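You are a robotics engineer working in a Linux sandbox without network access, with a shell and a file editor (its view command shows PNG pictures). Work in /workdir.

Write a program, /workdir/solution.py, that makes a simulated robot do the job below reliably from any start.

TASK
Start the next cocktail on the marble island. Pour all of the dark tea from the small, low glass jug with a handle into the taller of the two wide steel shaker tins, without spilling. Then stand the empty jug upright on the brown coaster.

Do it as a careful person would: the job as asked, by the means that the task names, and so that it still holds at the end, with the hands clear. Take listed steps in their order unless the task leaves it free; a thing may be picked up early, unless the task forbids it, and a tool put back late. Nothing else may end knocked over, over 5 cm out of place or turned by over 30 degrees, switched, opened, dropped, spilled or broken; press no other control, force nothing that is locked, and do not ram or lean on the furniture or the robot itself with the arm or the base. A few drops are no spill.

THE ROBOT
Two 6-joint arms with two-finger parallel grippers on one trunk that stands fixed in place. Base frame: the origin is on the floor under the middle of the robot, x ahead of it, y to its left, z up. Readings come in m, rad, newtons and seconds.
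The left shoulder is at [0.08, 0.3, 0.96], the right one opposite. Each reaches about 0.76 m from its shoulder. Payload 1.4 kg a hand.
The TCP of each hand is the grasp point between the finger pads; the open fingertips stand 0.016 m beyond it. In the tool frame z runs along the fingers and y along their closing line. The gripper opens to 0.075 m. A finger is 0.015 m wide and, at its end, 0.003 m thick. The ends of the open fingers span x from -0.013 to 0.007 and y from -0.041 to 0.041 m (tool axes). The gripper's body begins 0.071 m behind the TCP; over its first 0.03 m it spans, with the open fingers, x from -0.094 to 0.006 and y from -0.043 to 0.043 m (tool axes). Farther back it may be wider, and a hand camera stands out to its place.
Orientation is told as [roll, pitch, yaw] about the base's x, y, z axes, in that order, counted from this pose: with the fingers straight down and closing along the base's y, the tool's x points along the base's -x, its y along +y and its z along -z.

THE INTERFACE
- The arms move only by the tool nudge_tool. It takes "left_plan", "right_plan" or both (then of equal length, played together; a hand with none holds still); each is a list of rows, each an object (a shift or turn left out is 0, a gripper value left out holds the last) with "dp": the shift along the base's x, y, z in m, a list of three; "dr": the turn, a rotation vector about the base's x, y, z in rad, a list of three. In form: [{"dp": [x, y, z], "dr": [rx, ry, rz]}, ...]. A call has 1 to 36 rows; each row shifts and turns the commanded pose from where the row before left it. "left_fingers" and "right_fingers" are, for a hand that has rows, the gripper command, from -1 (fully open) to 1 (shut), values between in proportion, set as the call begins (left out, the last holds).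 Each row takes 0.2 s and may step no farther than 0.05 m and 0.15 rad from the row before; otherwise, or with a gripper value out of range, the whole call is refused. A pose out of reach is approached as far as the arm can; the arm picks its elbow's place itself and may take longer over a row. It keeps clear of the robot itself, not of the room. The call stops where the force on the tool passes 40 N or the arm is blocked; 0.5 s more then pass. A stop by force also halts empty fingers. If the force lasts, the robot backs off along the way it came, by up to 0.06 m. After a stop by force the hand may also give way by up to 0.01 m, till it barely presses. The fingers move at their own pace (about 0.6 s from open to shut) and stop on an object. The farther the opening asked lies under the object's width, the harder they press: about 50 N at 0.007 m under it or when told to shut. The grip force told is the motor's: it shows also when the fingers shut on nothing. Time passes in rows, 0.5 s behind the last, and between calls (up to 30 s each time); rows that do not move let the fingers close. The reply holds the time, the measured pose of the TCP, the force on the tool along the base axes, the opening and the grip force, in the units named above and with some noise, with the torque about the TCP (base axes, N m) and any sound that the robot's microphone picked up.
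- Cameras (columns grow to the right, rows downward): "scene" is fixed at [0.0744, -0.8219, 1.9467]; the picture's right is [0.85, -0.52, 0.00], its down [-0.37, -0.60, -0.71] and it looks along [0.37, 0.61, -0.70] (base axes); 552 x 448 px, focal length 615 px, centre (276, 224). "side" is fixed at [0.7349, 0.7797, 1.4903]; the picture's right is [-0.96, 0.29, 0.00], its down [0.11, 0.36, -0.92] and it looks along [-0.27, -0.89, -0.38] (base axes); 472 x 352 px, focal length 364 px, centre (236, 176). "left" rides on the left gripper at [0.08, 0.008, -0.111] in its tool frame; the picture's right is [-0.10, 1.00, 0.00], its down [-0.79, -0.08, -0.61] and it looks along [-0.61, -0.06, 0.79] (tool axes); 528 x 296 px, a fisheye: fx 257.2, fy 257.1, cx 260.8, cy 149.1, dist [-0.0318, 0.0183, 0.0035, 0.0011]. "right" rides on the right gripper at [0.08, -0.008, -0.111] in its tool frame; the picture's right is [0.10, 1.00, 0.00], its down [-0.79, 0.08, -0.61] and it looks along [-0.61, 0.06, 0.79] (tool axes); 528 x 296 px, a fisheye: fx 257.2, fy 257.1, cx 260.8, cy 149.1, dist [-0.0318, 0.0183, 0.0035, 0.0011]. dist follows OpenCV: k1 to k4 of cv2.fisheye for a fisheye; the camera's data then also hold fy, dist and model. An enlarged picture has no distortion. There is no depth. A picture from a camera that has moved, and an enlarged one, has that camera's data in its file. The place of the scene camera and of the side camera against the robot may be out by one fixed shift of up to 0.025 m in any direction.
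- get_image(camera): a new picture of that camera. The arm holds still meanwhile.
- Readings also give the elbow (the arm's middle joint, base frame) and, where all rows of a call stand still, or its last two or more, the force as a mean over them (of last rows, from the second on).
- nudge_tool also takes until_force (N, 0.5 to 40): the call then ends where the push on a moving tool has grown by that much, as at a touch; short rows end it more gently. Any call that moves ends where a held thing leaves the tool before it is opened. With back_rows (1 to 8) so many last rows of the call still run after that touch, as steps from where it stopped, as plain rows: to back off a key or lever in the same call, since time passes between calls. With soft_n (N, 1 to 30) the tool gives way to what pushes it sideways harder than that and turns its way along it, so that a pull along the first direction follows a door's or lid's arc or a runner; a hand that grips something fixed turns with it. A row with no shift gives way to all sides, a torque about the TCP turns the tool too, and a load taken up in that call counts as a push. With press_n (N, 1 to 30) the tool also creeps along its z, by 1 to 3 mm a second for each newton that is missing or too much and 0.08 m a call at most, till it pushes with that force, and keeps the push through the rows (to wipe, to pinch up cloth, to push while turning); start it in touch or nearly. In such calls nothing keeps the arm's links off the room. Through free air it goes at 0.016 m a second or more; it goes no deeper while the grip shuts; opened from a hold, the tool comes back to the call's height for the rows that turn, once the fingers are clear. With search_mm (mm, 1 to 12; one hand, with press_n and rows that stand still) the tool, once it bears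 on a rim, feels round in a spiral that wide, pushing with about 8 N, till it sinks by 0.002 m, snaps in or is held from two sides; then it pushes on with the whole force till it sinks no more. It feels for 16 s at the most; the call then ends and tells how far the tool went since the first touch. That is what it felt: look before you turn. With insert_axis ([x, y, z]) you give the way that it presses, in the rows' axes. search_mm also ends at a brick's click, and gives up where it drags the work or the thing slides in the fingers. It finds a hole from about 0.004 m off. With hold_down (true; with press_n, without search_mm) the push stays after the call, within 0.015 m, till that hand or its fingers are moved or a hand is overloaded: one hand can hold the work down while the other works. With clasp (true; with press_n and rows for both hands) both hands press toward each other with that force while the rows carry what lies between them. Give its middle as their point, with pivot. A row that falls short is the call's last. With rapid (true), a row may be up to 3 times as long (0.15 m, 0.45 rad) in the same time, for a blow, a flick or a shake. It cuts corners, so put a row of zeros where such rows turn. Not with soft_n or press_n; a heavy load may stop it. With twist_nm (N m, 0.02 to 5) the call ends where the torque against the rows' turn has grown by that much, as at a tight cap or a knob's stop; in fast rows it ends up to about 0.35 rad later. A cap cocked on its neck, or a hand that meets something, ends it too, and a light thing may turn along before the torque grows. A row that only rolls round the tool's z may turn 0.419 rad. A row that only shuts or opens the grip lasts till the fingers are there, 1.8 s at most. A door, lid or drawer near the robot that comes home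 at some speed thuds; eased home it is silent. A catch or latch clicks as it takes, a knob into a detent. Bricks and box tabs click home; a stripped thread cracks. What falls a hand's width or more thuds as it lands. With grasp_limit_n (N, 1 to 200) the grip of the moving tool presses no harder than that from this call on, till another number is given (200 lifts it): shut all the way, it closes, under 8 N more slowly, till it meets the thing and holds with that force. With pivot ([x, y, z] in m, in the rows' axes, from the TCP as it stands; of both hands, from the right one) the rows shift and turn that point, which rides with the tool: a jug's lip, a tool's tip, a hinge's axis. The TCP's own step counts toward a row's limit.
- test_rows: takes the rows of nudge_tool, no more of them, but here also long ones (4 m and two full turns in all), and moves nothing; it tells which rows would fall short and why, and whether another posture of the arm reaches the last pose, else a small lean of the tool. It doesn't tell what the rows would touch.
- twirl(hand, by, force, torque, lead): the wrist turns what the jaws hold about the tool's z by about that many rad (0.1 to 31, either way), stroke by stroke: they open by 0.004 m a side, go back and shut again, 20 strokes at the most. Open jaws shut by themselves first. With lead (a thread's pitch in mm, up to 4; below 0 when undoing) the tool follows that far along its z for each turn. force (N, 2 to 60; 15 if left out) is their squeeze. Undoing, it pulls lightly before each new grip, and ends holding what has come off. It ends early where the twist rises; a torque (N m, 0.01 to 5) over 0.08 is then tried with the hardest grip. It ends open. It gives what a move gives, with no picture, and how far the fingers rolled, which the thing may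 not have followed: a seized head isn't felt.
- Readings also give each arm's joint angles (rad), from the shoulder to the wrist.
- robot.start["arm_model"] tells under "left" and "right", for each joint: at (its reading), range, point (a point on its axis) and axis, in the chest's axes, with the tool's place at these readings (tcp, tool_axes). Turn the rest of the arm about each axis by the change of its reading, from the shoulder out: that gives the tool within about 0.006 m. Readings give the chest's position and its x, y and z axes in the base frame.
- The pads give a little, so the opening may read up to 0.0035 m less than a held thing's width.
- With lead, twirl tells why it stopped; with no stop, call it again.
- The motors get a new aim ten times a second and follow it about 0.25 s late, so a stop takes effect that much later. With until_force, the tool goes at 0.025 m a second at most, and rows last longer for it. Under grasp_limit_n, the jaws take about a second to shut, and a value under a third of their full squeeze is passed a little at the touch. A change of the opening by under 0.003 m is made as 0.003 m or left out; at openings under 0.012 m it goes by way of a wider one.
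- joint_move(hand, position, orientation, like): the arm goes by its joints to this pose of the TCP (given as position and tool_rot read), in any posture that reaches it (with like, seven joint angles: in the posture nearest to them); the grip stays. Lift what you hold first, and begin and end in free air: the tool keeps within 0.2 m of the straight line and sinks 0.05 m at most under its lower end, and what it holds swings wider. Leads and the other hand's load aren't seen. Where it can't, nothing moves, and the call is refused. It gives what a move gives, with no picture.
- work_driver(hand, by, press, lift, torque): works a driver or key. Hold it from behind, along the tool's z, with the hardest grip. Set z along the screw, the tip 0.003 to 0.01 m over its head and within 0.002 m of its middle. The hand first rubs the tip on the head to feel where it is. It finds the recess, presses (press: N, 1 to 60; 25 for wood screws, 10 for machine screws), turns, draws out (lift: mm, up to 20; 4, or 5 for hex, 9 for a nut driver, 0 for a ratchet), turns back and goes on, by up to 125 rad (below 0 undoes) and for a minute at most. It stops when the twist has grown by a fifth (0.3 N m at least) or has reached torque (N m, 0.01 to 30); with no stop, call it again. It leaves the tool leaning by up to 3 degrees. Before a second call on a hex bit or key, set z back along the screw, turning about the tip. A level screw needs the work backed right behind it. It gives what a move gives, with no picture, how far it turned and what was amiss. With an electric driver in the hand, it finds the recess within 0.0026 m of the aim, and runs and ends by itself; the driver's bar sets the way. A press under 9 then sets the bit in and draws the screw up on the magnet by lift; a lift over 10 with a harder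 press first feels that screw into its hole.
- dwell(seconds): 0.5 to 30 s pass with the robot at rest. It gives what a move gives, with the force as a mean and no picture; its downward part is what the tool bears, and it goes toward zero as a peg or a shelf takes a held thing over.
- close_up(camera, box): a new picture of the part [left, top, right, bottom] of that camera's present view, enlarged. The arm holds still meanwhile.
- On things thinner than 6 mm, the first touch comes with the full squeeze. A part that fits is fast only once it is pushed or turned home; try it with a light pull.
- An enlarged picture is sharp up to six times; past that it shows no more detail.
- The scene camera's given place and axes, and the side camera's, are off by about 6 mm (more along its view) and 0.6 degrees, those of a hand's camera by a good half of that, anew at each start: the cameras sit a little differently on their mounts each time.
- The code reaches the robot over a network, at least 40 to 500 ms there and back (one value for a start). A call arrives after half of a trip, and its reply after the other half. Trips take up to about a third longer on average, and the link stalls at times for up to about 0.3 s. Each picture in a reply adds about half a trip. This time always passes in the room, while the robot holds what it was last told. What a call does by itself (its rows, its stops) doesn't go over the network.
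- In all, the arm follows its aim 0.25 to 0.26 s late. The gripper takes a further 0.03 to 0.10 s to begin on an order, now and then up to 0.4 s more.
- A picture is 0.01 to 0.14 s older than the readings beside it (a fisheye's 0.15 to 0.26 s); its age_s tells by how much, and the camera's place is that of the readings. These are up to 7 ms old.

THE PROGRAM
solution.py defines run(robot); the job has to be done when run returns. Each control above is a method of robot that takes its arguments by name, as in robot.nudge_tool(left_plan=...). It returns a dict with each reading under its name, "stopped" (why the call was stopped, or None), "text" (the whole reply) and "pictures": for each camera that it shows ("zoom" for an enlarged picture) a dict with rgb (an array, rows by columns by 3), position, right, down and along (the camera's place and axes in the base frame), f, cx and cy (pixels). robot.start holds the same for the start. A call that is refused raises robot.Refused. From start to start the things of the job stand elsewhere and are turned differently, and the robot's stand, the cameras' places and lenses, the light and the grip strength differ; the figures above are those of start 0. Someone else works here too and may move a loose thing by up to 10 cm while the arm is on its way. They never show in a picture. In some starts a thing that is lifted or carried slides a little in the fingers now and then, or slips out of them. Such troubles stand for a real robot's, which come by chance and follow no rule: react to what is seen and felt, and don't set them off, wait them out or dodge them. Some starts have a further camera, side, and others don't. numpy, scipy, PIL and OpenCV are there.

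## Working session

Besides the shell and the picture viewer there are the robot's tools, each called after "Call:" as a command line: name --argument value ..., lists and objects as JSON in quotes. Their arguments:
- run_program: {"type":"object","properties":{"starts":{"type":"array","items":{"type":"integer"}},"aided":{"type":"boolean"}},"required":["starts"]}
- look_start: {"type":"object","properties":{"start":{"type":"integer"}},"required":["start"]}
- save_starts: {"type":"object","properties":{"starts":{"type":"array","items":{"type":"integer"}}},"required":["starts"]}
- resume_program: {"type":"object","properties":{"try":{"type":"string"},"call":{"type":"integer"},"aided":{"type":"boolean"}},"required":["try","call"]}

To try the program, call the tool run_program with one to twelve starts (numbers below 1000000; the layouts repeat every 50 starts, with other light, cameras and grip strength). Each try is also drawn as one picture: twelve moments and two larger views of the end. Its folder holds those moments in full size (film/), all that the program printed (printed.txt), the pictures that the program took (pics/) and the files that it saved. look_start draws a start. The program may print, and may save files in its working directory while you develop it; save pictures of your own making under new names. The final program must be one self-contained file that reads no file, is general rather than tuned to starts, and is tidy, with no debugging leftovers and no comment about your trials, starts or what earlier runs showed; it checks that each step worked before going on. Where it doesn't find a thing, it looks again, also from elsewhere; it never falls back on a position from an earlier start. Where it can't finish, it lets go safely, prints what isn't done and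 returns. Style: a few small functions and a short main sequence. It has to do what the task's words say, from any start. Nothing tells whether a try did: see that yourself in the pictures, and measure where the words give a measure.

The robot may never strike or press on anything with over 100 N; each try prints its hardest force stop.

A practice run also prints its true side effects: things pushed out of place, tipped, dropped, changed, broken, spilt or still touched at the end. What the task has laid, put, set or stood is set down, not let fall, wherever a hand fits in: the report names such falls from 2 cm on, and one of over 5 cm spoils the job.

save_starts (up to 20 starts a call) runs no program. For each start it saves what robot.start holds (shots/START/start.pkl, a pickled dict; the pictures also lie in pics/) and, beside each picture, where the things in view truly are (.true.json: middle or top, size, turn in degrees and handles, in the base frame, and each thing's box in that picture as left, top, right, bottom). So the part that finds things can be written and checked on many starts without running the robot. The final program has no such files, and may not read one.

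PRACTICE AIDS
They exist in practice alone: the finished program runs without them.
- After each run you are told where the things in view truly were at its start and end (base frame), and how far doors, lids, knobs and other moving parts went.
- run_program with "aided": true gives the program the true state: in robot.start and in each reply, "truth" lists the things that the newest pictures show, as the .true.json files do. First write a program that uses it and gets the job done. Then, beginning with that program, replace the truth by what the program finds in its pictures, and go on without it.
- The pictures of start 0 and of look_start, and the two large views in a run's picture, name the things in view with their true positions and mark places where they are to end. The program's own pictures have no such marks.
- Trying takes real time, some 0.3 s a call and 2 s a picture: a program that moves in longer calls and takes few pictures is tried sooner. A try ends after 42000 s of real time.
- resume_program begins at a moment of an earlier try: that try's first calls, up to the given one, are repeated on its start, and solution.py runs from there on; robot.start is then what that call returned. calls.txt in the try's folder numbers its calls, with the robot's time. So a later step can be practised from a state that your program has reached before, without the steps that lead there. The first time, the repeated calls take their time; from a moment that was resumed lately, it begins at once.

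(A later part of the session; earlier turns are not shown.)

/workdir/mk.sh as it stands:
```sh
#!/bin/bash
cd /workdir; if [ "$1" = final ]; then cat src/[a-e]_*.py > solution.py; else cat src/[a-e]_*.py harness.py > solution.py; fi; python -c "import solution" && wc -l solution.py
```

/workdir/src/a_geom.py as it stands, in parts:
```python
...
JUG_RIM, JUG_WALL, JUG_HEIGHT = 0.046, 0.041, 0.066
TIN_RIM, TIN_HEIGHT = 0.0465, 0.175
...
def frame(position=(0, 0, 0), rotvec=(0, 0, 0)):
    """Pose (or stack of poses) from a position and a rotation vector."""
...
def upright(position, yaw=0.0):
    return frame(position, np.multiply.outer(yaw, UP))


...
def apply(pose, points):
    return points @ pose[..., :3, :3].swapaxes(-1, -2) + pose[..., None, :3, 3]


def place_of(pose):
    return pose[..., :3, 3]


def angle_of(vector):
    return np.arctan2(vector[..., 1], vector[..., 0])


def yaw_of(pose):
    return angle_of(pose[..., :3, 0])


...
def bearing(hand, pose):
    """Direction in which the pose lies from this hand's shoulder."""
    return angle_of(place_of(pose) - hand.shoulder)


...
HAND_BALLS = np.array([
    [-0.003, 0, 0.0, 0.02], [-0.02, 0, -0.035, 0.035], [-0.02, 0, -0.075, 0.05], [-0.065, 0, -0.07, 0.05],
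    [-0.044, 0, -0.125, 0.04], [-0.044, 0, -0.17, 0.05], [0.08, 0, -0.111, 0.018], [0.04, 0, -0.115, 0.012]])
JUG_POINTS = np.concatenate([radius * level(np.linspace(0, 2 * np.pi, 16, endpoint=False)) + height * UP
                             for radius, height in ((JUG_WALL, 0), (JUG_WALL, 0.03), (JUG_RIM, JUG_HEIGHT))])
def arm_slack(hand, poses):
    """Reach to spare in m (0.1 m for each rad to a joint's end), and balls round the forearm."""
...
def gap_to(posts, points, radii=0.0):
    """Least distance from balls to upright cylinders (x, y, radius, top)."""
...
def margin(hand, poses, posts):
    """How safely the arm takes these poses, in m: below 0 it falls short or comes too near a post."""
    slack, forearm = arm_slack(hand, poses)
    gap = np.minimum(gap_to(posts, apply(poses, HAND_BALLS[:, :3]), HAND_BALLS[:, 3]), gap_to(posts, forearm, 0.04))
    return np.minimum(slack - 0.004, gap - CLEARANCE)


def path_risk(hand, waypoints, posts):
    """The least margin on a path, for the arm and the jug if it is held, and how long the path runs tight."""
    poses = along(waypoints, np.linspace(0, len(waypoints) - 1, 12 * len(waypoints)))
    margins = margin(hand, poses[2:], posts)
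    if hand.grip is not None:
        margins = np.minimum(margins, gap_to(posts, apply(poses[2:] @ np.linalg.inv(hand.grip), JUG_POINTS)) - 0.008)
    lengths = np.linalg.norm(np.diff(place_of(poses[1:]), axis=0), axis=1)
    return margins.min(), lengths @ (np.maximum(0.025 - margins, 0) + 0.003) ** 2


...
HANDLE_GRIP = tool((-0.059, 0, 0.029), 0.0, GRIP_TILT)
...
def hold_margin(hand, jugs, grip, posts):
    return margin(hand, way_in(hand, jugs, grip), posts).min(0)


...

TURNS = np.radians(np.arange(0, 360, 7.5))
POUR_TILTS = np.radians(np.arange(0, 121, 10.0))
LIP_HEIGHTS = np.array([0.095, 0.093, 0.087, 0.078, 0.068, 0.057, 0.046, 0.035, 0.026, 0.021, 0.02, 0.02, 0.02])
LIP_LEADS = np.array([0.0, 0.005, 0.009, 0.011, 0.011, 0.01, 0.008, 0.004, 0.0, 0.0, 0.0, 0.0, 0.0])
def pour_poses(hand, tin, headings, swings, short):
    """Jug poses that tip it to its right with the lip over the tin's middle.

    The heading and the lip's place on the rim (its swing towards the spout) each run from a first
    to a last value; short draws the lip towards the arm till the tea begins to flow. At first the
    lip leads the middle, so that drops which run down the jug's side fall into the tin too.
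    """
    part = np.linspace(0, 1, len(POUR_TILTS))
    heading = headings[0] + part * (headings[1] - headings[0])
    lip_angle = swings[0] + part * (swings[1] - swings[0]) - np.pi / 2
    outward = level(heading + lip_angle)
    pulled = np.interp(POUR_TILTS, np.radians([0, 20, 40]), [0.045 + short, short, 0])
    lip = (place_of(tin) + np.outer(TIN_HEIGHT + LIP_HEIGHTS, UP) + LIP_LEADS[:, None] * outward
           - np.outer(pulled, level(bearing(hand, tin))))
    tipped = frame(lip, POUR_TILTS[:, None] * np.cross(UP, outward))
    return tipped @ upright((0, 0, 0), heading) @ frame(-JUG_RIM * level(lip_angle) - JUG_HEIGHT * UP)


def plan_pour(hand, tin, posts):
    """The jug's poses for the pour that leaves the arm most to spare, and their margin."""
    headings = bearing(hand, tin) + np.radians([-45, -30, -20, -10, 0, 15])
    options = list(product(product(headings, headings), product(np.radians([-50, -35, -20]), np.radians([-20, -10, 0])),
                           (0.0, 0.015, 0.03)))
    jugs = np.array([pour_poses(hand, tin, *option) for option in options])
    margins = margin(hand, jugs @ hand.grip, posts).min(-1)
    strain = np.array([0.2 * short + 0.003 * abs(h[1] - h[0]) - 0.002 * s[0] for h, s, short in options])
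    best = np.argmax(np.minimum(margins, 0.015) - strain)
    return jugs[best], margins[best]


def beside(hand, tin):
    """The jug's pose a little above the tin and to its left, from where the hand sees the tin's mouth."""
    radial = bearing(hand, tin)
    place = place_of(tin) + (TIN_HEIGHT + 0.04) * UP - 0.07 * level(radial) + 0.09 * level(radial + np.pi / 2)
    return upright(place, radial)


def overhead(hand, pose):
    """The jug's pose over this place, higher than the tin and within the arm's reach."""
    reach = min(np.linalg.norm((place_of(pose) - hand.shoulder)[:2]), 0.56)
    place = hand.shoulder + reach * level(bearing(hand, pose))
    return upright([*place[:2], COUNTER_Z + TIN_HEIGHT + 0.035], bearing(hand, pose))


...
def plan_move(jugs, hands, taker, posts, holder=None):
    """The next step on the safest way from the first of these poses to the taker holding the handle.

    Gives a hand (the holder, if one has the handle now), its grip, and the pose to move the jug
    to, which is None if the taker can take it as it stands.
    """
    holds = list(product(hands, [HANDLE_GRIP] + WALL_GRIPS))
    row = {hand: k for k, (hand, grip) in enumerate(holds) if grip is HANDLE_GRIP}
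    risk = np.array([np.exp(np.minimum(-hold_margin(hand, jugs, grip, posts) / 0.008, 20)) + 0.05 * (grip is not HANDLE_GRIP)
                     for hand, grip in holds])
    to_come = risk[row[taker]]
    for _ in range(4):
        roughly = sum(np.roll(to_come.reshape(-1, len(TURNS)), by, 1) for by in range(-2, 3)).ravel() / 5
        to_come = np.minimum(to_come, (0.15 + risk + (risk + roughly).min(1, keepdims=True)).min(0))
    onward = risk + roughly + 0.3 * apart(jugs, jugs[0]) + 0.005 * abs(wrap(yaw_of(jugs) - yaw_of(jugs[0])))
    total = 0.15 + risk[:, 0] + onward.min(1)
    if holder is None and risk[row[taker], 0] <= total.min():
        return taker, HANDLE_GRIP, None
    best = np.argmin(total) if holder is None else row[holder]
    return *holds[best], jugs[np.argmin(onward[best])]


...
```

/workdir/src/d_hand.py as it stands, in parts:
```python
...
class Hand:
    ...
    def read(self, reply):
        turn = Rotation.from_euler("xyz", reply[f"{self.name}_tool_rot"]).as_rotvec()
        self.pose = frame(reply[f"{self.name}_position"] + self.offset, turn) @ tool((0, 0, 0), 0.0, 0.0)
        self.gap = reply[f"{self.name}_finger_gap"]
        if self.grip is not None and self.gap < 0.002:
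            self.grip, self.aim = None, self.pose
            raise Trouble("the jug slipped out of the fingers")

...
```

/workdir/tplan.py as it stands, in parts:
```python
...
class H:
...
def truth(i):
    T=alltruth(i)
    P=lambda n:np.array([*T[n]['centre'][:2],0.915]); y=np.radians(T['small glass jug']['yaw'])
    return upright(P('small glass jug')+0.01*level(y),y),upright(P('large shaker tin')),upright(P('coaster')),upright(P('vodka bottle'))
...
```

```bash
cd /workdir; cat harness.py brief.py tplan.py t22.py; ls runs
```

```text
# ================= dev harness (not part of the final program)
import pickle, traceback, time
_run = run
def run(robot):
    TR={}; TEXT=[]; LOG=[]; ST={'t':0,'call':0,'job':None,'prev':{}}
    def say(*a): TEXT.append(f"{ST['call']:3d} {ST['t']:5.0f} "+' '.join(map(str,a)))
    def mm(v): return (np.asarray(v)*1000).round().astype(int).tolist()
    NAMES={'jug':'small glass jug','tall tin':'large shaker tin','coaster':'coaster'}
    def note(r):
        for t in r.get('truth') or []:
            n=t['name']
            if n in NAMES.values() and n in TR and np.linalg.norm(np.subtract(TR[n]['centre'],t['centre']))>0.012 and n!='small glass jug':
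                say('MOVED',n,TR[n]['centre'],'->',t['centre'],TR[n]['yaw'],t['yaw']); print('moved:',n)
            if n=='small glass jug': ST['touched']=ST['job'] is not None and any(h.grip is not None for h in ST['job'].hands)
            TR[n]=t
        ST['t']=r.get('time_s',ST['t'])
    def tpose(kind):
        t=TR.get(NAMES[kind.name])
        if t is None: return None
        y=np.radians(t['yaw']); c=np.array(t['centre'])
        return upright(c-0.0333*UP+0.01*level(y),y) if kind is JUG else upright([*c[:2],COUNTER_Z])
    class R:
        Refused=robot.Refused; start=robot.start
        def __getattr__(s,n):
            def f(**k):
                ST['call']+=1; r=getattr(robot,n)(**k); note(r)
                if n=='nudge_tool':
                    if any(v==1 for a,v in k.items() if a.endswith('fingers')): ST['touched']=True
                    if r['stopped'] or 'out of reach' in r['text']: h=[a[:-5] for a in k if a.endswith('_plan')][0]; say('  STOP',h,(r['stopped'] or '')[:60],[l.split('(',1)[1][:90] for l in r['text'].split('\n') if 'reach' in l][:1],np.round(r[h+'_joint angles'],2).tolist())
                return r
            return f
    note(robot.start); G=globals(); _fit=G['fit']; LAST={}
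    def fit2(picture,outlines,guess,spread,pivot):
        pose,q=_fit(picture,outlines,guess,spread,pivot); LAST.update(pose=pose,q=q,picture=picture); return pose,q
    G['fit']=fit2
    def keep(**k):
        p={a:b for a,b in LAST['picture'].items() if a not in('edges','rgb')}; p['jpg']=cv2.imencode('.png',LAST['picture']['rgb'])[1]
        LOG.append(dict(k,z=p,fit=LAST['pose'],q=LAST['q'],truth={n:TR.get(n) for n in NAMES.values()},call=ST['call']))
    def wrap_method(cls,name,before=None,after=None):
        f=getattr(cls,name)
        def g(s,*a,**k):
            c=before(s,*a,**k) if before else None
            r=f(s,*a,**k)
            if after: after(s,c,r,*a,**k)
            return r
        setattr(cls,name,g)
    def m_after(s,c,r,camera,kind,guess,spread,is_search=False):
        if not LAST: say('  measure',camera,kind.name,'out of view'); return
        P=LAST['pose']; T=tpose(kind); pt=kind.middle*UP; keep(camera=camera,kind=kind.name,guess=guess,spread=spread,ok=r is not None)
        say(f"  #{len(LOG)-1} {camera} {kind.name} s{spread[0]*1000:.0f} q{LAST['q']:.2f}",'' if r is not None else 'REJECT','-guess',mm((apply(P,pt)-apply(guess,pt))[0]),'-true',T is not None and mm((apply(P,pt)-apply(T,pt))[0]),f"yaw{np.degrees(wrap(yaw_of(P)-yaw_of(T))):.0f} tilt{np.degrees(np.arccos(P[2,2])):.0f}" if kind is JUG and T is not None else '')
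    wrap_method(Sight,'measure',lambda *a,**k:LAST.clear(),m_after)
    def g_after(s,old,r,hand):
        if not LAST: return
        keep(camera=hand.name,kind='held',guess=hand.pose@np.linalg.inv(old),spread=HELD,ok=True); g=hand.grip; t=TR.get('small glass jug',{})
        rgb=s.picture['rgb'].astype(np.float32)+8; tint=np.log(rgb[...,2]/rgb[...,1]); pts=0.03*level(np.radians(np.r_[-130:-59:5,60:131:5]))+0.008*UP
        tea=np.median(sample(tint,*project(s.picture,apply(r[None],pts))))-np.median(tint)
        say(f"  #{len(LOG)-1} grip q{LAST['q']:.2f}",mm(place_of(g)-place_of(HANDLE_GRIP)),'rot',np.degrees(step_between(HANDLE_GRIP,g)[1]).round().tolist(),'gap',hand.gap,'true tilt',t.get('tilt'),'z',t.get('foot_top_z',[0])[0],f'tea {tea:.2f}')
    wrap_method(Sight,'check_grip',lambda s,h:(LAST.clear(),h.grip)[1],g_after)
    for n in('survey','pour','land','let_go'): wrap_method(Job,n,lambda s,*a,n=n:(ST.update(job=s),say(n,*[getattr(x,'name',x) for x in a])))
    wrap_method(Job,'grasp',lambda s,h,g:say('take',h.name,'H' if g is HANDLE_GRIP else 'W',mm(hold_margin(h,s.sight.at[JUG],g,s.sight.posts(TIN))),'off',mm(h.offset)),lambda s,c,r,h,g:say('  miss',mm(place_of(h.pose)-place_of(s.origin@g)),mm(h.gap)))
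    def sl_after(s,c,r,h,g,p):
        R().get_image(camera='scene'); j=TR['small glass jug']; say('  slid',c,'->',j.get('yaw'),'wanted',round(np.degrees(yaw_of(p))))
    wrap_method(Job,'slide',lambda s,h,g,p:TR.get('small glass jug',{}).get('yaw'),sl_after)
    wrap_method(Job,'put',lambda s,h,p:say('put',h.name,mm(place_of(p)),round(np.degrees(yaw_of(p)))),lambda s,c,r,h,p:say('  put off by',mm(place_of(s.sight.at[JUG])-place_of(p))))
    def mv_after(s,c,r,*w,**k):
        if ST.get('td') is not None: ST['td'].append(mm(s.pose[2,3]-c[2,3]))
        if k.get('speed') in (0.04,0.06) and 'turn_speed' in k and s.grip is not None: ST['lag']=mm(place_of(s.pose)-place_of(w[-1])); ST['stage']=apply(w[-1]@np.linalg.inv(s.grip),np.array([-0.01,0,0.0335]))[0]-place_of(ST['job'].sight.at[TIN])-TIN_HEIGHT*UP
    def tr_after(s,c,r,hand,kind,spread,point):
        if ST.get('stage') is not None and 'truth' in robot.start:
            j=TR['small glass jug']; say('   stage',j['tilt'],mm(np.subtract(j['centre'],TR['large shaker tin']['centre'])-0.0875*UP-ST.pop('stage')),'lag',ST['lag'])
    wrap_method(Sight,'track',None,tr_after)
    wrap_method(Hand,'move',lambda s,*a,**k:s.pose,mv_after)
    wrap_method(Hand,'touch_down',lambda s:ST.update(td=[]),lambda s,c,r:(say('  down',ST['td']),ST.update(td=None)))
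    _print=print
    def print2(*a): say('PRINT',*a); _print(*a)
    G['print']=print2
    try: _run(R())
    except Exception: say(traceback.format_exc()); _print(traceback.format_exc()[-600:])
    finally:
        j,c=tpose(JUG),tpose(COASTER)
        if j is not None: say('final',mm(place_of(j)-place_of(c)))
        pickle.dump(LOG,open('log.pkl','wb')); open('text.txt','w').write('\n'.join(TEXT)+'\n')
import sys,re,glob
for f in sorted(glob.glob(f'runs/{sys.argv[1]}/text.txt')):
    print('==',f.split('/')[1]); o=[]
    for l in open(f):
        t=l[10:].strip(); m=re.match(r'#(\d+) (\w+) (.*?) s(\d+) q([\d.]+) (REJECT)? ?-guess (\[.*?\]) -true (\[.*?\]|False) ?(yaw(-?\d+))?',t)
        if m:
            i,cam,kind,s,q,rej,g,tr,_,yaw=m.groups(); g=eval(g); q=float(q); lim={'jug':.13,'tall tin':.23,'coaster':.2}[kind]
            far=max(map(abs,g))>(7 if s=='8' else 20 if s=='13' else 40) or (tr!='False' and max(map(abs,eval(tr)))>35)
            if rej or q<lim or far or (yaw and abs(int(yaw))>4): o.append(f"#{i} {cam} {kind} s{s} q{q} {rej or ''} g{g} t{tr} y{yaw}")
        elif 'grip' in t and t.startswith('#'):
            m=re.match(r'#(\d+) grip q([\d.]+) (\[.*?\]) rot (\[.*?\]).*tea (.*)',t); p,r=eval(m[3]),eval(m[4])
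            o.append(f"g{int(r[1])}" +(f"(#{m[1]} q{m[2]} {p} {r})" if float(m[2])<.12 or max(map(abs,p))>7 or max(abs(r[0]),abs(r[2]))>3 else '')+f"t{m[5][:-1] if 0 else m[5]}".replace('0.','.'))
        elif t.startswith('jug-tin'):
            a,b=[eval(x) for x in re.findall(r'\[.*?\]',t)]; o.append('err'+str([x-y for x,y in zip(a,b)]))
        elif t.startswith(('survey','poured True','pour','put r','put l')) and not t.startswith('poured False'): continue
        else: o.append(re.sub(r' gap.*','',t)[:110] if not l.startswith(('Trace','  File')) else l)
    print(' | '.join(o).replace(', ',','))
exec(open('src/a_geom.py').read())
import json,glob,time,sys
class H:
    def __init__(s,name,off=0): s.name=name; s.shoulder=SHOULDERS[name]+off; s.grip=None
def alltruth(i):
    T={}
    for f in glob.glob(f'shots/{i}/pics/*.true.json'):
        for t in json.load(open(f))['things']: T[t['name']]=t
    return T
def truth(i):
    T=alltruth(i)
    P=lambda n:np.array([*T[n]['centre'][:2],0.915]); y=np.radians(T['small glass jug']['yaw'])
    return upright(P('small glass jug')+0.01*level(y),y),upright(P('large shaker tin')),upright(P('coaster')),upright(P('vodka bottle'))
def route(h,a,goal,posts):
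    routes=[[goal]]+[[drawn_in(h,a,f),drawn_in(h,goal,l),goal] for f,l in product((0,0.05,0.1,0.17),repeat=2)]
    r=np.array([path_risk(h,[a,*x],posts) for x in routes]); k=np.argmin(r[:,1]); return r[k,0],[a,*routes[k]]
if __name__=='__main__':
  worst=float(sys.argv[1])
  for i in range(40):
    jug,tin,co,bo=truth(i); posts=[(*place_of(tin)[:2],TIN_RIM,1.09)]; B=[(*place_of(bo)[:2],0.04,1.24)]
    L,R=H('left',worst*np.array([-0.008,0.012,-0.03])),H('right',worst*np.array([-0.008,-0.012,-0.03]))
    def bgap(h,w):
        poses=along(w,np.linspace(0,len(w)-1,30)); return min(gap_to(B,apply(poses,HAND_BALLS[:,:3]),HAND_BALLS[:,3]).min(),gap_to(B,arm_slack(h,poses)[1],0.04).min())
    o=f'{i:2d} y{np.degrees(yaw_of(jug)):4.0f}'; bg=1; t0=time.time(); rt=1
    def fetch(taker):
        global jug,o,bg,rt
        for k in range(5):
            h,g,goal=plan_move(free_poses(jug,tin,co),[L,R],taker,posts)
            rest=tool(h.shoulder+(0.19,0,0.06),0.0,np.radians(25)); w=way_in(h,jug,g); h.grip=None
            m,p=route(h,rest,w[0],posts+[(*place_of(jug)[:2],JUG_RIM,0.981)]); rt=min(rt,m); bg=min(bg,bgap(h,p+list(w)))
            o+=f" {h.name[0]}{'H' if g is HANDLE_GRIP else 'W'}{hold_margin(h,jug,g,posts)*1000:.0f}"; h.grip=g
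            if goal is None: return
            m,p=route(h,w[1],way_in(h,goal,g)[1],posts); rt=min(rt,m); bg=min(bg,bgap(h,p))
            o+=f">{hold_margin(h,goal,g,posts)*1000:.0f}"; jug=goal
    fetch(R); t0=time.time()-t0
    J,pm=plan_pour(R,tin,posts); G=HANDLE_GRIP
    r=[route(R,a,b,posts)[0]*1000 for a,b in ((way_in(R,jug,G)[0],overhead(R,jug)@G),(overhead(R,jug)@G,beside(R,tin)@G))]
    land,lm=plan_landing(R,co,posts); ll=plan_landing(L,co,posts)[1]
    o=f'{o:34s} pour {pm*1000:3.0f} land {lm*1000:3.0f} {ll*1000:3.0f}'
    if lm<0.005:
        _,_,goal=plan_move(free_poses(jug,tin,co),[L,R],L,posts,R); o+=f" >{hold_margin(R,goal,G,posts)*1000:.0f}"; jug=goal; fetch(L)
    print(f'{o:70s} rt {min(rt*1000,*r):.0f} b {bg*1000:.0f}')
exec(open('tplan.py').read().split("if __name__")[0])
np.set_printoptions(linewidth=200,suppress=True)
for i in (33,6,0):
    jug,tin,co,bo=truth(i); posts=[(*place_of(tin)[:2],TIN_RIM,1.09)]
    R=H('right',np.array([-0.008,-0.012,-0.03])); R.grip=HANDLE_GRIP
    print(i,place_of(tin),place_of(jug))
    J,m=plan_pour(R,tin,posts); P=J@R.grip
    print(' slack',(arm_slack(R,P)[0]*1000).round(),'\n gap',(1000*gap_to(posts,apply(P,HAND_BALLS[:,:3]),HAND_BALLS[:,3])).round())
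    hs=bearing(R,tin)+np.radians([-50,-35,-20,-10,0,15,30])
    opts=list(product(product(hs,hs),product(np.radians([-65,-50,-35,-20,0]),np.radians([-25,-15,-5,5,15,25])),(0.016,)))
    JJ=np.array([pour_poses(R,tin,*o) for o in opts]); M=margin(R,JJ@R.grip,posts); 
    for k in np.argsort(-M.min(1))[:3]: print('  ',np.degrees(np.array(opts[k][0])-bearing(R,tin)).round(),np.degrees(opts[k][1]).round(),(M[k]*1000).round())
    print('   best per tilt',(M.max(0)*1000).round())
003_start0
003_start3
003_start4
004_start0
004_start8
005_start0
006_start0
007_start0
007_start2
008_start0
008_start8
009_start1
009_start2
009_start3
009_start4
009_start5
009_start6
010_start5
011_start10
011_start13
011_start17
011_start20
011_start23
011_start26
011_start30
011_start33
011_start36
011_start39
012_start0
012_start4
013_start1
013_start13
013_start2
013_start3
013_start30
013_start38
013_start5
013_start7
014_start38
015_start13
015_start2
015_start38
015_start7
016_start7
```

```bash
cd /workdir; export OMP_NUM_THREADS=1 OPENBLAS_NUM_THREADS=1; time python t22.py
```

```text
33 [ 0.694 -0.144  0.915] [0.61794658 0.0188066  0.915     ]
 slack [-26. -26. -22. -11.   1.  25.  48.  68.  77.  59.  42.  26.  13.] 
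 gap [78. 65. 54. 46. 41. 38. 33. 24. 17. 10.  5.  0. -4.]
   [ 0. 15.] [-20. -25.] [-39. -39. -36. -20.  -3.  20.  15.   6.  -2.  -9. -15. -19. -23.]
   [ 0. 30.] [-20. -25.] [-39. -39. -37. -23.  -9.  11.  15.   6.  -2.  -9. -15. -19. -25.]
   [ 0. 15.] [-20. -15.] [-39. -40. -38. -24. -10.  10.  21.  13.   6.  -1.  -6. -10. -23.]
   best per tilt [-24. -32. -11.  13.  17.  24.  29.  30.  32.  31.  24.  10.   3.]
6 [ 0.679 -0.126  0.915] [0.62451057 0.05490983 0.915     ]
 slack [-20. -20. -16.  -4.   9.  33.  56.  76.  77.  58.  42.  26.  13.] 
 gap [78. 65. 54. 46. 41. 38. 33. 24. 17. 10.  5.  0. -4.]
   [ 0. 15.] [-20. -15.] [-33. -33. -31. -17.  -3.  18.  21.  13.   6.  -1.  -6. -10. -23.]
   [ 0. 15.] [-20. -25.] [-33. -33. -29. -13.   4.  21.  15.   6.  -2.  -9. -15. -19. -23.]
   [ 0. 30.] [-20. -25.] [-33. -32. -30. -16.  -2.  19.  15.   6.  -2.  -9. -15. -19. -26.]
   best per tilt [-18. -25.  -4.  16.  20.  24.  31.  34.  32.  31.  26.  10.   3.]
0 [ 0.662 -0.213  0.915] [ 0.6473358  -0.04341632  0.915     ]
 slack [ 3.  3.  6. 16. 26. 48. 69. 88. 70. 53. 36. 19.  3.] 
 gap [78. 66. 55. 49. 46. 45. 44. 39. 34. 27. 22. 19. 15.]
   [ 15. -50.] [-20.  -5.] [-5. -9. -8.  8. 25. 28. 27. 20. 15.  8.  3. -1. -4.]
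   [ 15. -50.] [-20.   5.] [-5. -9. -9.  4. 18. 32. 31. 27. 23. 16. 12.  8.  4.]
   [ 15. -35.] [-20.  -5.] [ -5. -10.  -9.   6.  23.  28.  27.  20.  15.   8.   3.  -1.  -4.]
   best per tilt [ 5. -0. 20. 25. 27. 32. 36. 41. 37. 36. 31. 12.  4.]
real	0m1.520s
user	0m1.206s
sys	0m0.134s
```

```bash
cd /workdir; export OMP_NUM_THREADS=1 OPENBLAS_NUM_THREADS=1
python - <<'E'
import re
p='src/a_geom.py'; s=open(p).read()
s=s.replace('''LIP_HEIGHTS = np.array([0.095, 0.093, 0.087, 0.078, 0.068, 0.057, 0.046, 0.035, 0.026, 0.021, 0.02, 0.02, 0.02])''','''LIP_HEIGHTS = np.array([0.097, 0.094, 0.087, 0.078, 0.068, 0.057, 0.046, 0.035, 0.026, 0.021, 0.02, 0.022, 0.026])''')
s=s.replace('''TURNS = np.radians''','''NOSE_UP = np.array([0.0, -0.21, 0.0])    # carried like this, the jug goes farther than when it is level
TURNS = np.radians''')
s=s.replace('''    return tipped @ upright((0, 0, 0), heading) @ frame(-JUG_RIM''','''    raised = frame(rotvec=np.outer(np.interp(POUR_TILTS, np.radians([10, 50]), [1, 0]), NOSE_UP))
    return tipped @ upright((0, 0, 0), heading) @ raised @ frame(-JUG_RIM''')
s=s.replace('''    return upright(place, radial)
''','''    return upright(place, radial) @ frame(rotvec=NOSE_UP)
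''')
s=s.replace('''COUNTER_Z + TIN_HEIGHT + 0.035], bearing(hand, pose))''','''COUNTER_Z + TIN_HEIGHT + 0.04], bearing(hand, pose)) @ frame(rotvec=NOSE_UP)''')
open(p,'w').write(s)
E
python tplan.py 0 > /tmp/p0.txt & python tplan.py 1 > /tmp/p1.txt; wait; paste -d'\n' /tmp/p0.txt /tmp/p1.txt | sed 's/  */ /g'
```

```text
 0 y 21 rH54 pour 3 land 14 96 rt 41 b 258
 0 y 21 rH54 pour 3 land -10 111 >33 lH23 rt 40 b 224
 1 y 59 rH13 pour 3 land 40 76 rt 33 b 276
 1 y 59 rH13 pour 3 land 20 91 rt 33 b 276
 2 y 163 rW58>55 rW47>49 rH55 pour 3 land 40 91 rt 39 b 261
 2 y 163 rW35>28 rW24>40 rH46 pour 3 land 20 106 rt 28 b 261
 3 y 43 rH31 pour 3 land -9 79 >87 lH90 rt 39 b 268
 3 y 43 rH31 pour 3 land -33 93 >49 lH80 rt 39 b 259
 4 y 94 lW47>102 rH64 pour 3 land -38 85 >59 lH81 rt 38 b 181
 4 y 94 lW29>95 rH55 pour 3 land -61 99 >34 lH79 rt 29 b 187
 5 y 90 lW25>48 rH66 pour 3 land 13 76 rt 40 b 109
 5 y 90 lW23>42 rH42 pour 3 land -11 90 >32 lH85 rt 32 b 109
 6 y -18 lH102>36 rH57 pour 3 land -21 101 >28 lH71 rt 40 b 228
 6 y -18 lH77>30 rH20 pour 3 land -44 112 >33 lH11 rt 32 b 228
 7 y -90 lW38>45 rH42 pour 3 land -7 77 >63 lH94 rt 39 b 110
 7 y -90 lW57>56 lH74>39 rH67 pour 3 land -31 91 >37 lH79 rt 39 b 140
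 8 y 90 lW64>47 rH56 pour 3 land 74 60 rt 36 b 41
 8 y 90 lW42>25 rH56 pour 3 land 48 73 rt 25 b 41
 9 y 87 lW53>100 rH66 pour 3 land -26 83 >73 lH75 rt 39 b 147
 9 y 87 lW48>87 rH56 pour 3 land -50 97 >48 lH75 rt 38 b 153
10 y -37 lH99>47 rH88 pour 3 land 39 77 rt 40 b 197
10 y -37 lH75>41 rH85 pour 3 land 19 92 rt 39 b 197
11 y -47 lH69>64 rH79 pour 3 land 69 84 rt 40 b 171
11 y -47 lH46>53 rH68 pour 3 land 44 99 rt 39 b 171
12 y 90 rW53>61 rH86 pour 3 land 84 79 rt 40 b 195
12 y 90 rW30>52 rH72 pour 3 land 59 94 rt 37 b 195
13 y -79 lW37>36 rH25 pour 3 land 10 77 rt 36 b 175
13 y -79 lW19>46 lH76>39 rH74 pour 3 land -15 91 >44 lH77 rt 25 b 156
14 y -20 rH56 pour 3 land -1 97 >43 lH52 rt 40 b 229
14 y -20 rH31 pour 3 land -25 111 >37 lH14 rt 39 b 238
15 y -4 rH47 pour 3 land 41 83 rt 34 b 289
15 y -4 rH47 pour 3 land 21 97 rt 32 b 289
16 y 27 rH82 pour 3 land -28 93 >33 lH62 rt 41 b 212
16 y 27 rH58 pour 3 land -51 108 >26 lH26 rt 40 b 204
17 y -48 lH53>45 rH78 pour 3 land 8 77 rt 40 b 186
17 y -48 lH29>34 rH86 pour 3 land -17 91 >44 lH62 rt 39 b 186
18 y 90 lW47>43 rH54 pour 3 land 51 77 rt 40 b 120
18 y 90 lW23>25 rH54 pour 3 land 26 91 rt 25 b 120
19 y -19 rH22 pour 3 land 22 70 rt 32 b 225
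19 y -19 lH104>44 rH78 pour 3 land 2 83 >45 lH82 rt 39 b 225
20 y 178 lW48>43 rH26 pour 3 land -33 68 >40 lH75 rt 39 b 85
20 y 178 lW31>26 lW79>101 rH54 pour 3 land -56 80 >44 lH76 rt 26 b 102
21 y 126 lW92>44 rH70 pour 3 land 58 57 rt 39 b 90
21 y 126 lW80>48 rH67 pour 3 land 33 71 rt 39 b 81
22 y 90 rW13>32 rW48>49 rH53 pour 3 land -24 97 >30 lH55 rt 21 b 185
22 y 90 rW-9>19 rW27>30 rH35 pour 3 land -47 112 >23 lH16 rt 12 b 185
23 y 115 lW46>40 rH24 pour 3 land -82 96 >32 lH66 rt 36 b 188
23 y 115 lW34>38 lW37>40 rH39 pour 3 land -104 110 >26 lH24 rt 38 b 148
24 y -79 lW26>29 rH29 pour 3 land 20 95 rt 29 b 145
24 y -79 lW41>37 lH63>28 rH37 pour 3 land 0 110 >25 lH45 rt 37 b 172
25 y 90 rW13>28 rW21>21 rH50 pour 3 land 22 114 rt 20 b 185
25 y 90 rW-9>18 rW20>18 rW20>26 rH34 pour 3 land 3 96 >26 rW11>17 lH17 rt 11 b 185
26 y -1 rH31 pour 3 land 63 80 rt 28 b 204
26 y -1 lH44>45 rH55 pour 3 land 38 94 rt 39 b 204
27 y 90 lW36>64 rH56 pour 3 land 6 75 rt 39 b 129
27 y 90 lW58>45 rH46 pour 3 land -19 89 >38 lH84 rt 39 b 134
28 y 4 rH57 pour 3 land -15 71 >57 lH65 rt 39 b 251
28 y 4 rH32 pour 3 land -39 83 >48 lH57 rt 38 b 251
29 y -17 rH42 pour 3 land 88 98 rt 40 b 239
29 y -17 rH17 pour 3 land 63 112 rt 34 b 239
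30 y 176 lW28>45 lW55>97 rH80 pour 3 land 7 73 rt 34 b 67
30 y 176 lW47>46 lW51>38 rH51 pour 3 land -17 86 >46 lH88 rt 35 b 107
31 y 49 rH85 pour 3 land 19 80 rt 40 b 291
31 y 49 rH85 pour 3 land -1 94 >52 lH72 rt 39 b 250
32 y -79 lH17>63 rH63 pour 3 land -38 78 >62 lH71 rt 22 b 62
32 y -79 lW33>40 lH85>48 rH49 pour 3 land -61 91 >37 lH70 rt 32 b 112
33 y -46 lH80>55 rH60 pour 3 land -39 89 >45 lH72 rt 40 b 181
33 y -46 lH57>30 rH36 pour 3 land -62 103 >36 lH30 rt 27 b 181
34 y 1 rH69 pour 3 land 20 81 rt 40 b 204
34 y 1 rH44 pour 3 land -4 96 >47 lH59 rt 39 b 204
35 y 3 rH54 pour 3 land -6 75 >54 lH92 rt 40 b 252
35 y 3 rH29 pour 3 land -30 89 >36 lH89 rt 39 b 252
36 y 178 lW22>38 rH38 pour 3 land 8 72 rt 22 b 54
36 y 178 lW42>30 lW50>108 rH73 pour 3 land -16 85 >52 lH72 rt 30 b 78
37 y 90 lW76>37 rH63 pour 3 land 88 58 rt 39 b 130
37 y 90 lW62>48 rH68 pour 3 land 62 72 rt 38 b 133
38 y-171 rW30>30 lH39>85 rH91 pour 3 land 91 81 rt 30 b 76
38 y-171 rW42>35 rW41>30 rH61 pour 3 land 66 96 rt 30 b 193
39 y 90 lW39>44 rH20 pour 3 land 18 86 rt 35 b 130
39 y 90 lW39>42 lW74>64 rH49 pour 3 land -1 100 >35 lH47 rt 39 b 144
```

```bash
cd /workdir; grep -h -A14 "tall tin s13" runs/015_start13/text.txt | head -50; echo; grep -h "stage\|jug-tin" runs/015_*/text.txt
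```

```text
 69   104   #18 right tall tin s13 q0.31  -guess [-7, 20, -7] -true [16, 39, -7] 
 70   104   #19 grip q0.14 [-3, -6, -4] rot [1.0, -4.0, 1.0] gap 0.0059 true tilt 5 z 1.122 tea 0.16
 73   111   #20 scene tall tin s20 q0.34  -guess [-5, -7, 10] -true [19, 13, 10] 
 75   113   #21 right tall tin s8 q0.15  -guess [14, -10, 6] -true [37, 9, 6] 
 75   113    stage 19 [-16, 20, -11]
 76   113   #22 grip q0.16 [-3, -7, -3] rot [1.0, -3.0, 1.0] gap 0.0059 true tilt 19 z 1.096 tea 0.21
 79   118   #23 right tall tin s8 q0.16  -guess [0, 0, 3] -true [23, 18, 3] 
 79   118    stage 28 [-4, 5, -14]
 80   118   #24 grip q0.15 [-2, -6, -3] rot [1.0, -4.0, 1.0] gap 0.0059 true tilt 28 z 1.087 tea 0.14
 83   124   #25 right tall tin s8 q0.17  -guess [1, 2, 5] -true [23, 20, 5] 
 83   124    stage 49 [-1, 4, -11]
 84   124   #26 grip q0.12 [-1, -5, -1] rot [0.0, 0.0, 1.0] gap 0.0059 true tilt 49 z 1.075 tea 0.07
 87   129   #27 right tall tin s8 q0.21  -guess [0, -2, 0] -true [23, 16, 0] 
 87   129    stage 69 [1, 4, 0]
 88   129   #28 grip q0.14 [2, -5, 0] rot [1.0, 2.0, 1.0] gap 0.0059 true tilt 69 z 1.087 tea 0.09

 75   113    stage 19 [-16, 20, -11]
 79   118    stage 28 [-4, 5, -14]
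 83   124    stage 49 [-1, 4, -11]
 87   129    stage 69 [1, 4, 0]
 91   135    stage 91 [0, 1, 16]
 95   141    stage 120 [1, 6, 6]
212   305    stage 18 [-3, 2, -14]
216   310    stage 26 [3, 4, -27]
220   316    stage 47 [3, 7, -18]
224   321    stage 67 [3, 4, 1]
228   326    stage 88 [0, 2, 19]
232   333    stage 118 [-1, 2, 12]
106   162    stage 12 [0, 5, -24]
110   168    stage 24 [1, 5, -20]
114   173    stage 45 [6, 4, -16]
118   179    stage 66 [8, 9, 0]
122   184    stage 87 [3, 8, 13]
126   191    stage 117 [5, 10, 14]
```

```bash
cd /workdir; export OMP_NUM_THREADS=1 OPENBLAS_NUM_THREADS=1
python - <<'E'
p='src/a_geom.py'; s=open(p).read()
s=s.replace('''[0.097, 0.094, 0.087, 0.078, 0.068, 0.057, 0.046, 0.035, 0.026, 0.021, 0.02, 0.022, 0.026]''','''[0.108, 0.105, 0.097, 0.086, 0.074, 0.061, 0.047, 0.035, 0.025, 0.02, 0.019, 0.021, 0.025]''')
s=s.replace('''    margins = margin(hand, jugs @ hand.grip, posts).min(-1)
    strain = np.array([0.2 * short + 0.003 * abs(h[1] - h[0]) - 0.002 * s[0] for h, s, short in options])
    best = np.argmax(np.minimum(margins, 0.015) - strain)
    return jugs[best], margins[best]''','''    margins = margin(hand, jugs @ hand.grip, posts)
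    strain = np.array([15 * short + 0.3 * abs(h[1] - h[0]) - 0.2 * s[0] for h, s, short in options])
    best = np.argmin(risk_of(margins).sum(-1) + strain)
    return jugs[best], margins[best].min()''')
s=s.replace('''def path_risk(''','''def risk_of(margins):
    return np.exp(np.minimum(-margins / 0.008, 20))


def path_risk(''')
s=s.replace('''np.array([np.exp(np.minimum(-hold_margin(hand, jugs, grip, posts) / 0.008, 20)) + 0.05 * (grip is not HANDLE_GRIP)
                     for hand, grip in holds])''','''np.array([risk_of(hold_margin(hand, jugs, grip, posts)) + 0.05 * (grip is not HANDLE_GRIP) for hand, grip in holds])''')
open(p,'w').write(s)
E
cat > t22.py <<'E'
exec(open('tplan.py').read().split("if __name__")[0])
np.set_printoptions(linewidth=200,suppress=True)
for i in (33,6,0,8,25,12):
  for w in (0,1):
    jug,tin,co,bo=truth(i); posts=[(*place_of(tin)[:2],TIN_RIM,1.09)]
    R=H('right',w*np.array([-0.008,-0.012,-0.03])); R.grip=HANDLE_GRIP
    J,m=plan_pour(R,tin,posts); P=J@R.grip
    print(i,place_of(tin)[:2],'head',np.degrees(yaw_of(J[[0,-1]])-bearing(R,tin)).round(),'j0',(1000*(place_of(J[0])-place_of(tin))).round(), 'down',np.degrees(angle_of(-J[[4,8],2,:2])).round())
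    print('   slack',(arm_slack(R,P)[0]*1000).round().astype(int),' gap',(1000*gap_to(posts,apply(P,HAND_BALLS[:,:3]),HAND_BALLS[:,3])).round().astype(int),'jug',(1000*gap_to(posts,apply(J,JUG_POINTS))).round().astype(int))
E
python t22.py
```

```text
33 [ 0.694 -0.144] head [  0. -45.] j0 [-55.  31. 222.] down [-107.  -97.]
   slack [45 41 29 25 24 37 59 77 70 55 40 27 15]  gap [76 64 57 53 50 49 45 39 33 26 22 19 18] jug [46 41 38 32 27 23 20 22 24 20 19 21 25]
33 [ 0.694 -0.144] head [ 15. -45.] j0 [-57.  33. 224.] down [-117. -102.]
   slack [11 17 13 14 15 28 49 65 75 59 43 29 15]  gap [74 61 52 47 43 41 37 31 27 22 19 18 18] jug [46 43 39 34 28 22 19 22 24 21 19 21 25]
6 [ 0.679 -0.126] head [  0. -45.] j0 [-41.  33. 222.] down [-107.  -97.]
   slack [41 37 25 27 32 45 67 85 70 55 40 27 15]  gap [66 57 53 51 50 49 45 39 33 26 22 19 18] jug [43 41 38 32 27 23 20 22 24 20 19 21 25]
6 [ 0.679 -0.126] head [ 15. -45.] j0 [-58.  31. 224.] down [-117. -102.]
   slack [17 24 20 21 22 36 57 73 75 59 43 29 15]  gap [74 61 52 47 43 41 37 31 27 22 19 18 18] jug [46 43 39 34 28 22 19 22 24 21 19 21 25]
0 [ 0.662 -0.213] head [-10. -45.] j0 [-14.  36. 222.] down [-107.  -97.]
   slack [44 42 32 42 54 70 93 84 70 55 41 28 15]  gap [56 52 50 50 50 49 45 39 33 26 22 19 18] jug [40 41 38 32 27 23 20 22 24 20 19 21 25]
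0 [ 0.662 -0.213] head [  0. -45.] j0 [-37.  38. 222.] down [-107.  -97.]
   slack [36 33 22 25 31 45 69 85 70 55 40 27 15]  gap [66 57 53 51 50 49 45 39 33 26 22 19 18] jug [43 41 38 32 27 23 20 22 24 20 19 21 25]
8 [ 0.555 -0.134] head [-30. -45.] j0 [ -6.  22. 222.] down [-107.  -97.]
   slack [ 58  65  64  80  99 106  94  82  69  56  43  29  16]  gap [51 50 50 50 50 49 45 39 33 26 22 19 18] jug [39 41 38 32 27 23 20 22 24 20 19 21 25]
8 [ 0.555 -0.134] head [-20. -45.] j0 [-13.  28. 222.] down [-107.  -97.]
   slack [51 54 50 63 78 97 97 83 69 56 42 29 16]  gap [54 51 50 50 50 49 45 39 33 26 22 19 18] jug [39 41 38 32 27 23 20 22 24 20 19 21 25]
25 [ 0.619 -0.225] head [-30. -45.] j0 [ -1.  23. 222.] down [-107.  -97.]
   slack [33 39 36 52 70 91 94 82 69 56 43 29 15]  gap [51 50 50 50 50 49 45 39 33 26 22 19 18] jug [39 41 38 32 27 23 20 22 24 20 19 21 25]
25 [ 0.619 -0.225] head [-10. -45.] j0 [-14.  36. 222.] down [-107.  -97.]
   slack [44 44 35 45 58 75 99 84 70 55 41 28 15]  gap [56 52 50 50 50 49 45 39 33 26 22 19 18] jug [40 41 38 32 27 23 20 22 24 20 19 21 25]
12 [ 0.6   -0.247] head [-30. -45.] j0 [ -0.  23. 222.] down [-107.  -97.]
   slack [ 46  53  51  67  85 106  94  82  69  56  43  29  16]  gap [51 50 50 50 50 49 45 39 33 26 22 19 18] jug [39 41 38 32 27 23 20 22 24 20 19 21 25]
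12 [ 0.6   -0.247] head [-20. -45.] j0 [ -6.  30. 222.] down [-107.  -97.]
   slack [40 43 38 51 66 85 97 83 69 56 42 29 15]  gap [54 51 50 50 50 49 45 39 33 26 22 19 18] jug [39 41 38 32 27 23 20 22 24 20 19 21 25]
```

```bash
cd /workdir; ./mk.sh
```

```text
1033 solution.py
```

Call:
run_program --starts '[7,2,38,3]' --aided true

```text
start 7: the program ran to its end; ended at 414 s after 302 calls; force stops 0; side effects: none; picture: runs/017_start7/film.png
truly, at the start (base frame, m): small glass jug middle [0.59, 0.043, 0.948], turned -90.0 degrees; large shaker tin middle [0.572, -0.222, 1.003], turned -126.0 degrees; coaster middle [0.545, 0.251, 0.918], turned -136.0 degrees; vodka bottle middle [0.68, 0.293, 1.067], turned 82.0 degrees; tall cocktail glass middle [0.65, -0.473, 0.994], turned 90.0 degrees; ice cube middle [0.635, -0.467, 1.054], turned 71.0 degrees; ice cube middle [0.665, -0.464, 1.055], turned -56.0 degrees; tall cocktail glass middle [0.646, -0.572, 0.994], turned 90.0 degrees; ice cube middle [0.636, -0.565, 1.055], turned 70.0 degrees; ice cube middle [0.661, -0.573, 1.057], turned -94.0 degrees; long bar spoon middle [0.807, 0.123, 0.921], turned -175.0 degrees; wooden cork stopper middle [0.68, 0.293, 1.219], turned 82.0 degrees; steel jigger middle [0.814, 0.172, 0.976], turned 90.0 degrees; black napkin middle [0.778, 0.076, 0.917], its own corners [[0.871, 0.01, 0.916], [0.872, 0.016, 0.917], [0.864, 0.014, 0.918], [0.864, 0.016, 0.919]], 26% lying open
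truly, at the end (base frame, m): small glass jug middle [0.602, 0.032, 0.948], turned 2.0 degrees; large shaker tin middle [0.572, -0.222, 1.003], turned -126.0 degrees; coaster middle [0.545, 0.251, 0.918], turned -136.0 degrees; ice cube middle [0.635, -0.467, 1.054], turned 71.0 degrees; vodka bottle middle [0.68, 0.293, 1.067], turned 82.0 degrees; tall cocktail glass middle [0.65, -0.473, 0.994], turned 90.0 degrees
truly, parts that move: island barware drawer slides from 0 (shut) to 400 (open) mm: 0 at the start, 0 to 0 on the way, 0 at the end
Trouble while standing the jug on the coaster: the left arm has no clear way.
Trouble while standing the jug on the coaster: the left arm has no clear way.
Trouble while standing the jug on the coaster: the left arm has no clear way.
Trouble while standing the jug on the coaster: the left arm has no clear way.
Trouble while standing the jug on the coaster: the left arm has no clear way.
Trouble while standing the jug on the coaster: the left arm has no clear way.
Trouble while standing the jug on the coaster: the left arm has no clear way.
Trouble while standing the jug on the coaster: the left arm has no clear way.
Trouble while standing the jug on the coaster: the left arm has no clear way.
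Trouble while standing the jug on the coaster: the left arm has no clear way.
Not done: standing the jug on the coaster

start 2: the program ran to its end; ended at 572 s after 366 calls; force stops 0; side effects: none; picture: runs/017_start2/film.png
truly, at the start (base frame, m): small glass jug middle [0.652, -0.06, 0.948], turned 163.0 degrees; large shaker tin middle [0.687, -0.225, 1.003], turned -7.0 degrees; coaster middle [0.569, 0.15, 0.918], turned 170.0 degrees; vodka bottle middle [0.73, 0.293, 1.067], turned 82.0 degrees; tall cocktail glass middle [0.7, -0.473, 0.994], turned 90.0 degrees; ice cube middle [0.685, -0.467, 1.054], turned 71.0 degrees; ice cube middle [0.715, -0.464, 1.055], turned -56.0 degrees; tall cocktail glass middle [0.696, -0.572, 0.994], turned 90.0 degrees
truly, at the end (base frame, m): small glass jug middle [0.567, 0.148, 0.954], turned 42.0 degrees; large shaker tin middle [0.687, -0.225, 1.003], turned -7.0 degrees; coaster middle [0.569, 0.15, 0.918], turned 170.0 degrees
truly, parts that move: island barware drawer slides from 0 (shut) to 400 (open) mm: 0 at the start, 0 to 0 on the way, 0 at the end
Trouble while pouring the tea into the tall tin: the jug's handle could not be brought within reach.

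start 38: the program ran to its end; ended at 397 s after 253 calls; force stops 0; side effects: spilled 63 ml or g; spilled 11 ml, which were soaked up; something was spilt; picture: runs/017_start38/film.png
truly, at the start (base frame, m): small glass jug middle [0.617, -0.036, 0.948], turned -171.0 degrees; large shaker tin middle [0.611, -0.229, 1.003], turned -22.0 degrees; coaster middle [0.525, 0.115, 0.918], turned -105.0 degrees; vodka bottle middle [0.68, 0.243, 1.067], turned 82.0 degrees; tall cocktail glass middle [0.65, -0.523, 0.994], turned 90.0 degrees; ice cube middle [0.635, -0.517, 1.054], turned 71.0 degrees; ice cube middle [0.665, -0.514, 1.055], turned -56.0 degrees; tall cocktail glass middle [0.646, -0.622, 0.994], turned 90.0 degrees; island barware drawer middle [0.748, -0.075, 0.763], slid to 0.0 (shut 0.0, open 0.4); wooden cork stopper middle [0.68, 0.243, 1.219], turned 82.0 degrees; long bar spoon middle [0.807, 0.073, 0.921], turned -175.0 degrees; measuring jug middle [0.78, 0.51, 0.987], turned 150.0 degrees
truly, at the end (base frame, m): small glass jug middle [0.513, 0.106, 0.954], turned 44.0 degrees; large shaker tin middle [0.611, -0.229, 1.003], turned -22.0 degrees; coaster middle [0.525, 0.115, 0.918], turned -105.0 degrees; vodka bottle middle [0.68, 0.243, 1.067], turned 82.0 degrees; ice cube middle [0.635, -0.517, 1.054], turned 71.0 degrees
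truly, parts that move: island barware drawer slides from 0 (shut) to 400 (open) mm: 0 at the start, 0 to 0 on the way, 0 at the end
Trouble while pouring the tea into the tall tin: the right hand lost sight of the tall tin.

start 3: the program ran to its end; ended at 215 s after 126 calls; force stops 0; side effects: none; picture: runs/017_start3/film.png
truly, at the start (base frame, m): small glass jug middle [0.554, -0.018, 0.948], turned 43.0 degrees; large shaker tin middle [0.567, -0.2, 1.003], turned 87.0 degrees; coaster middle [0.55, 0.249, 0.918], turned -46.0 degrees; vodka bottle middle [0.68, 0.293, 1.067], turned 82.0 degrees; tall cocktail glass middle [0.65, -0.473, 0.994], turned 90.0 degrees; tall cocktail glass middle [0.646, -0.572, 0.994], turned 90.0 degrees; long bar spoon middle [0.807, 0.123, 0.921], turned -175.0 degrees; wooden cork stopper middle [0.68, 0.293, 1.219], turned 82.0 degrees; steel jigger middle [0.814, 0.172, 0.976], turned 90.0 degrees; black napkin middle [0.778, 0.076, 0.917], its own corners [[0.871, 0.01, 0.916], [0.872, 0.016, 0.917], [0.864, 0.014, 0.918], [0.864, 0.016, 0.919]], 26% lying open
truly, at the end (base frame, m): small glass jug middle [0.548, 0.247, 0.954], turned -4.0 degrees; large shaker tin middle [0.567, -0.2, 1.003], turned 87.0 degrees; coaster middle [0.55, 0.249, 0.918], turned -46.0 degrees; vodka bottle middle [0.68, 0.293, 1.067], turned 82.0 degrees; tall cocktail glass middle [0.65, -0.473, 0.994], turned 90.0 degrees
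truly, parts that move: island barware drawer slides from 0 (shut) to 400 (open) mm: 0 at the start, 0 to 0 on the way, 0 at the end
```

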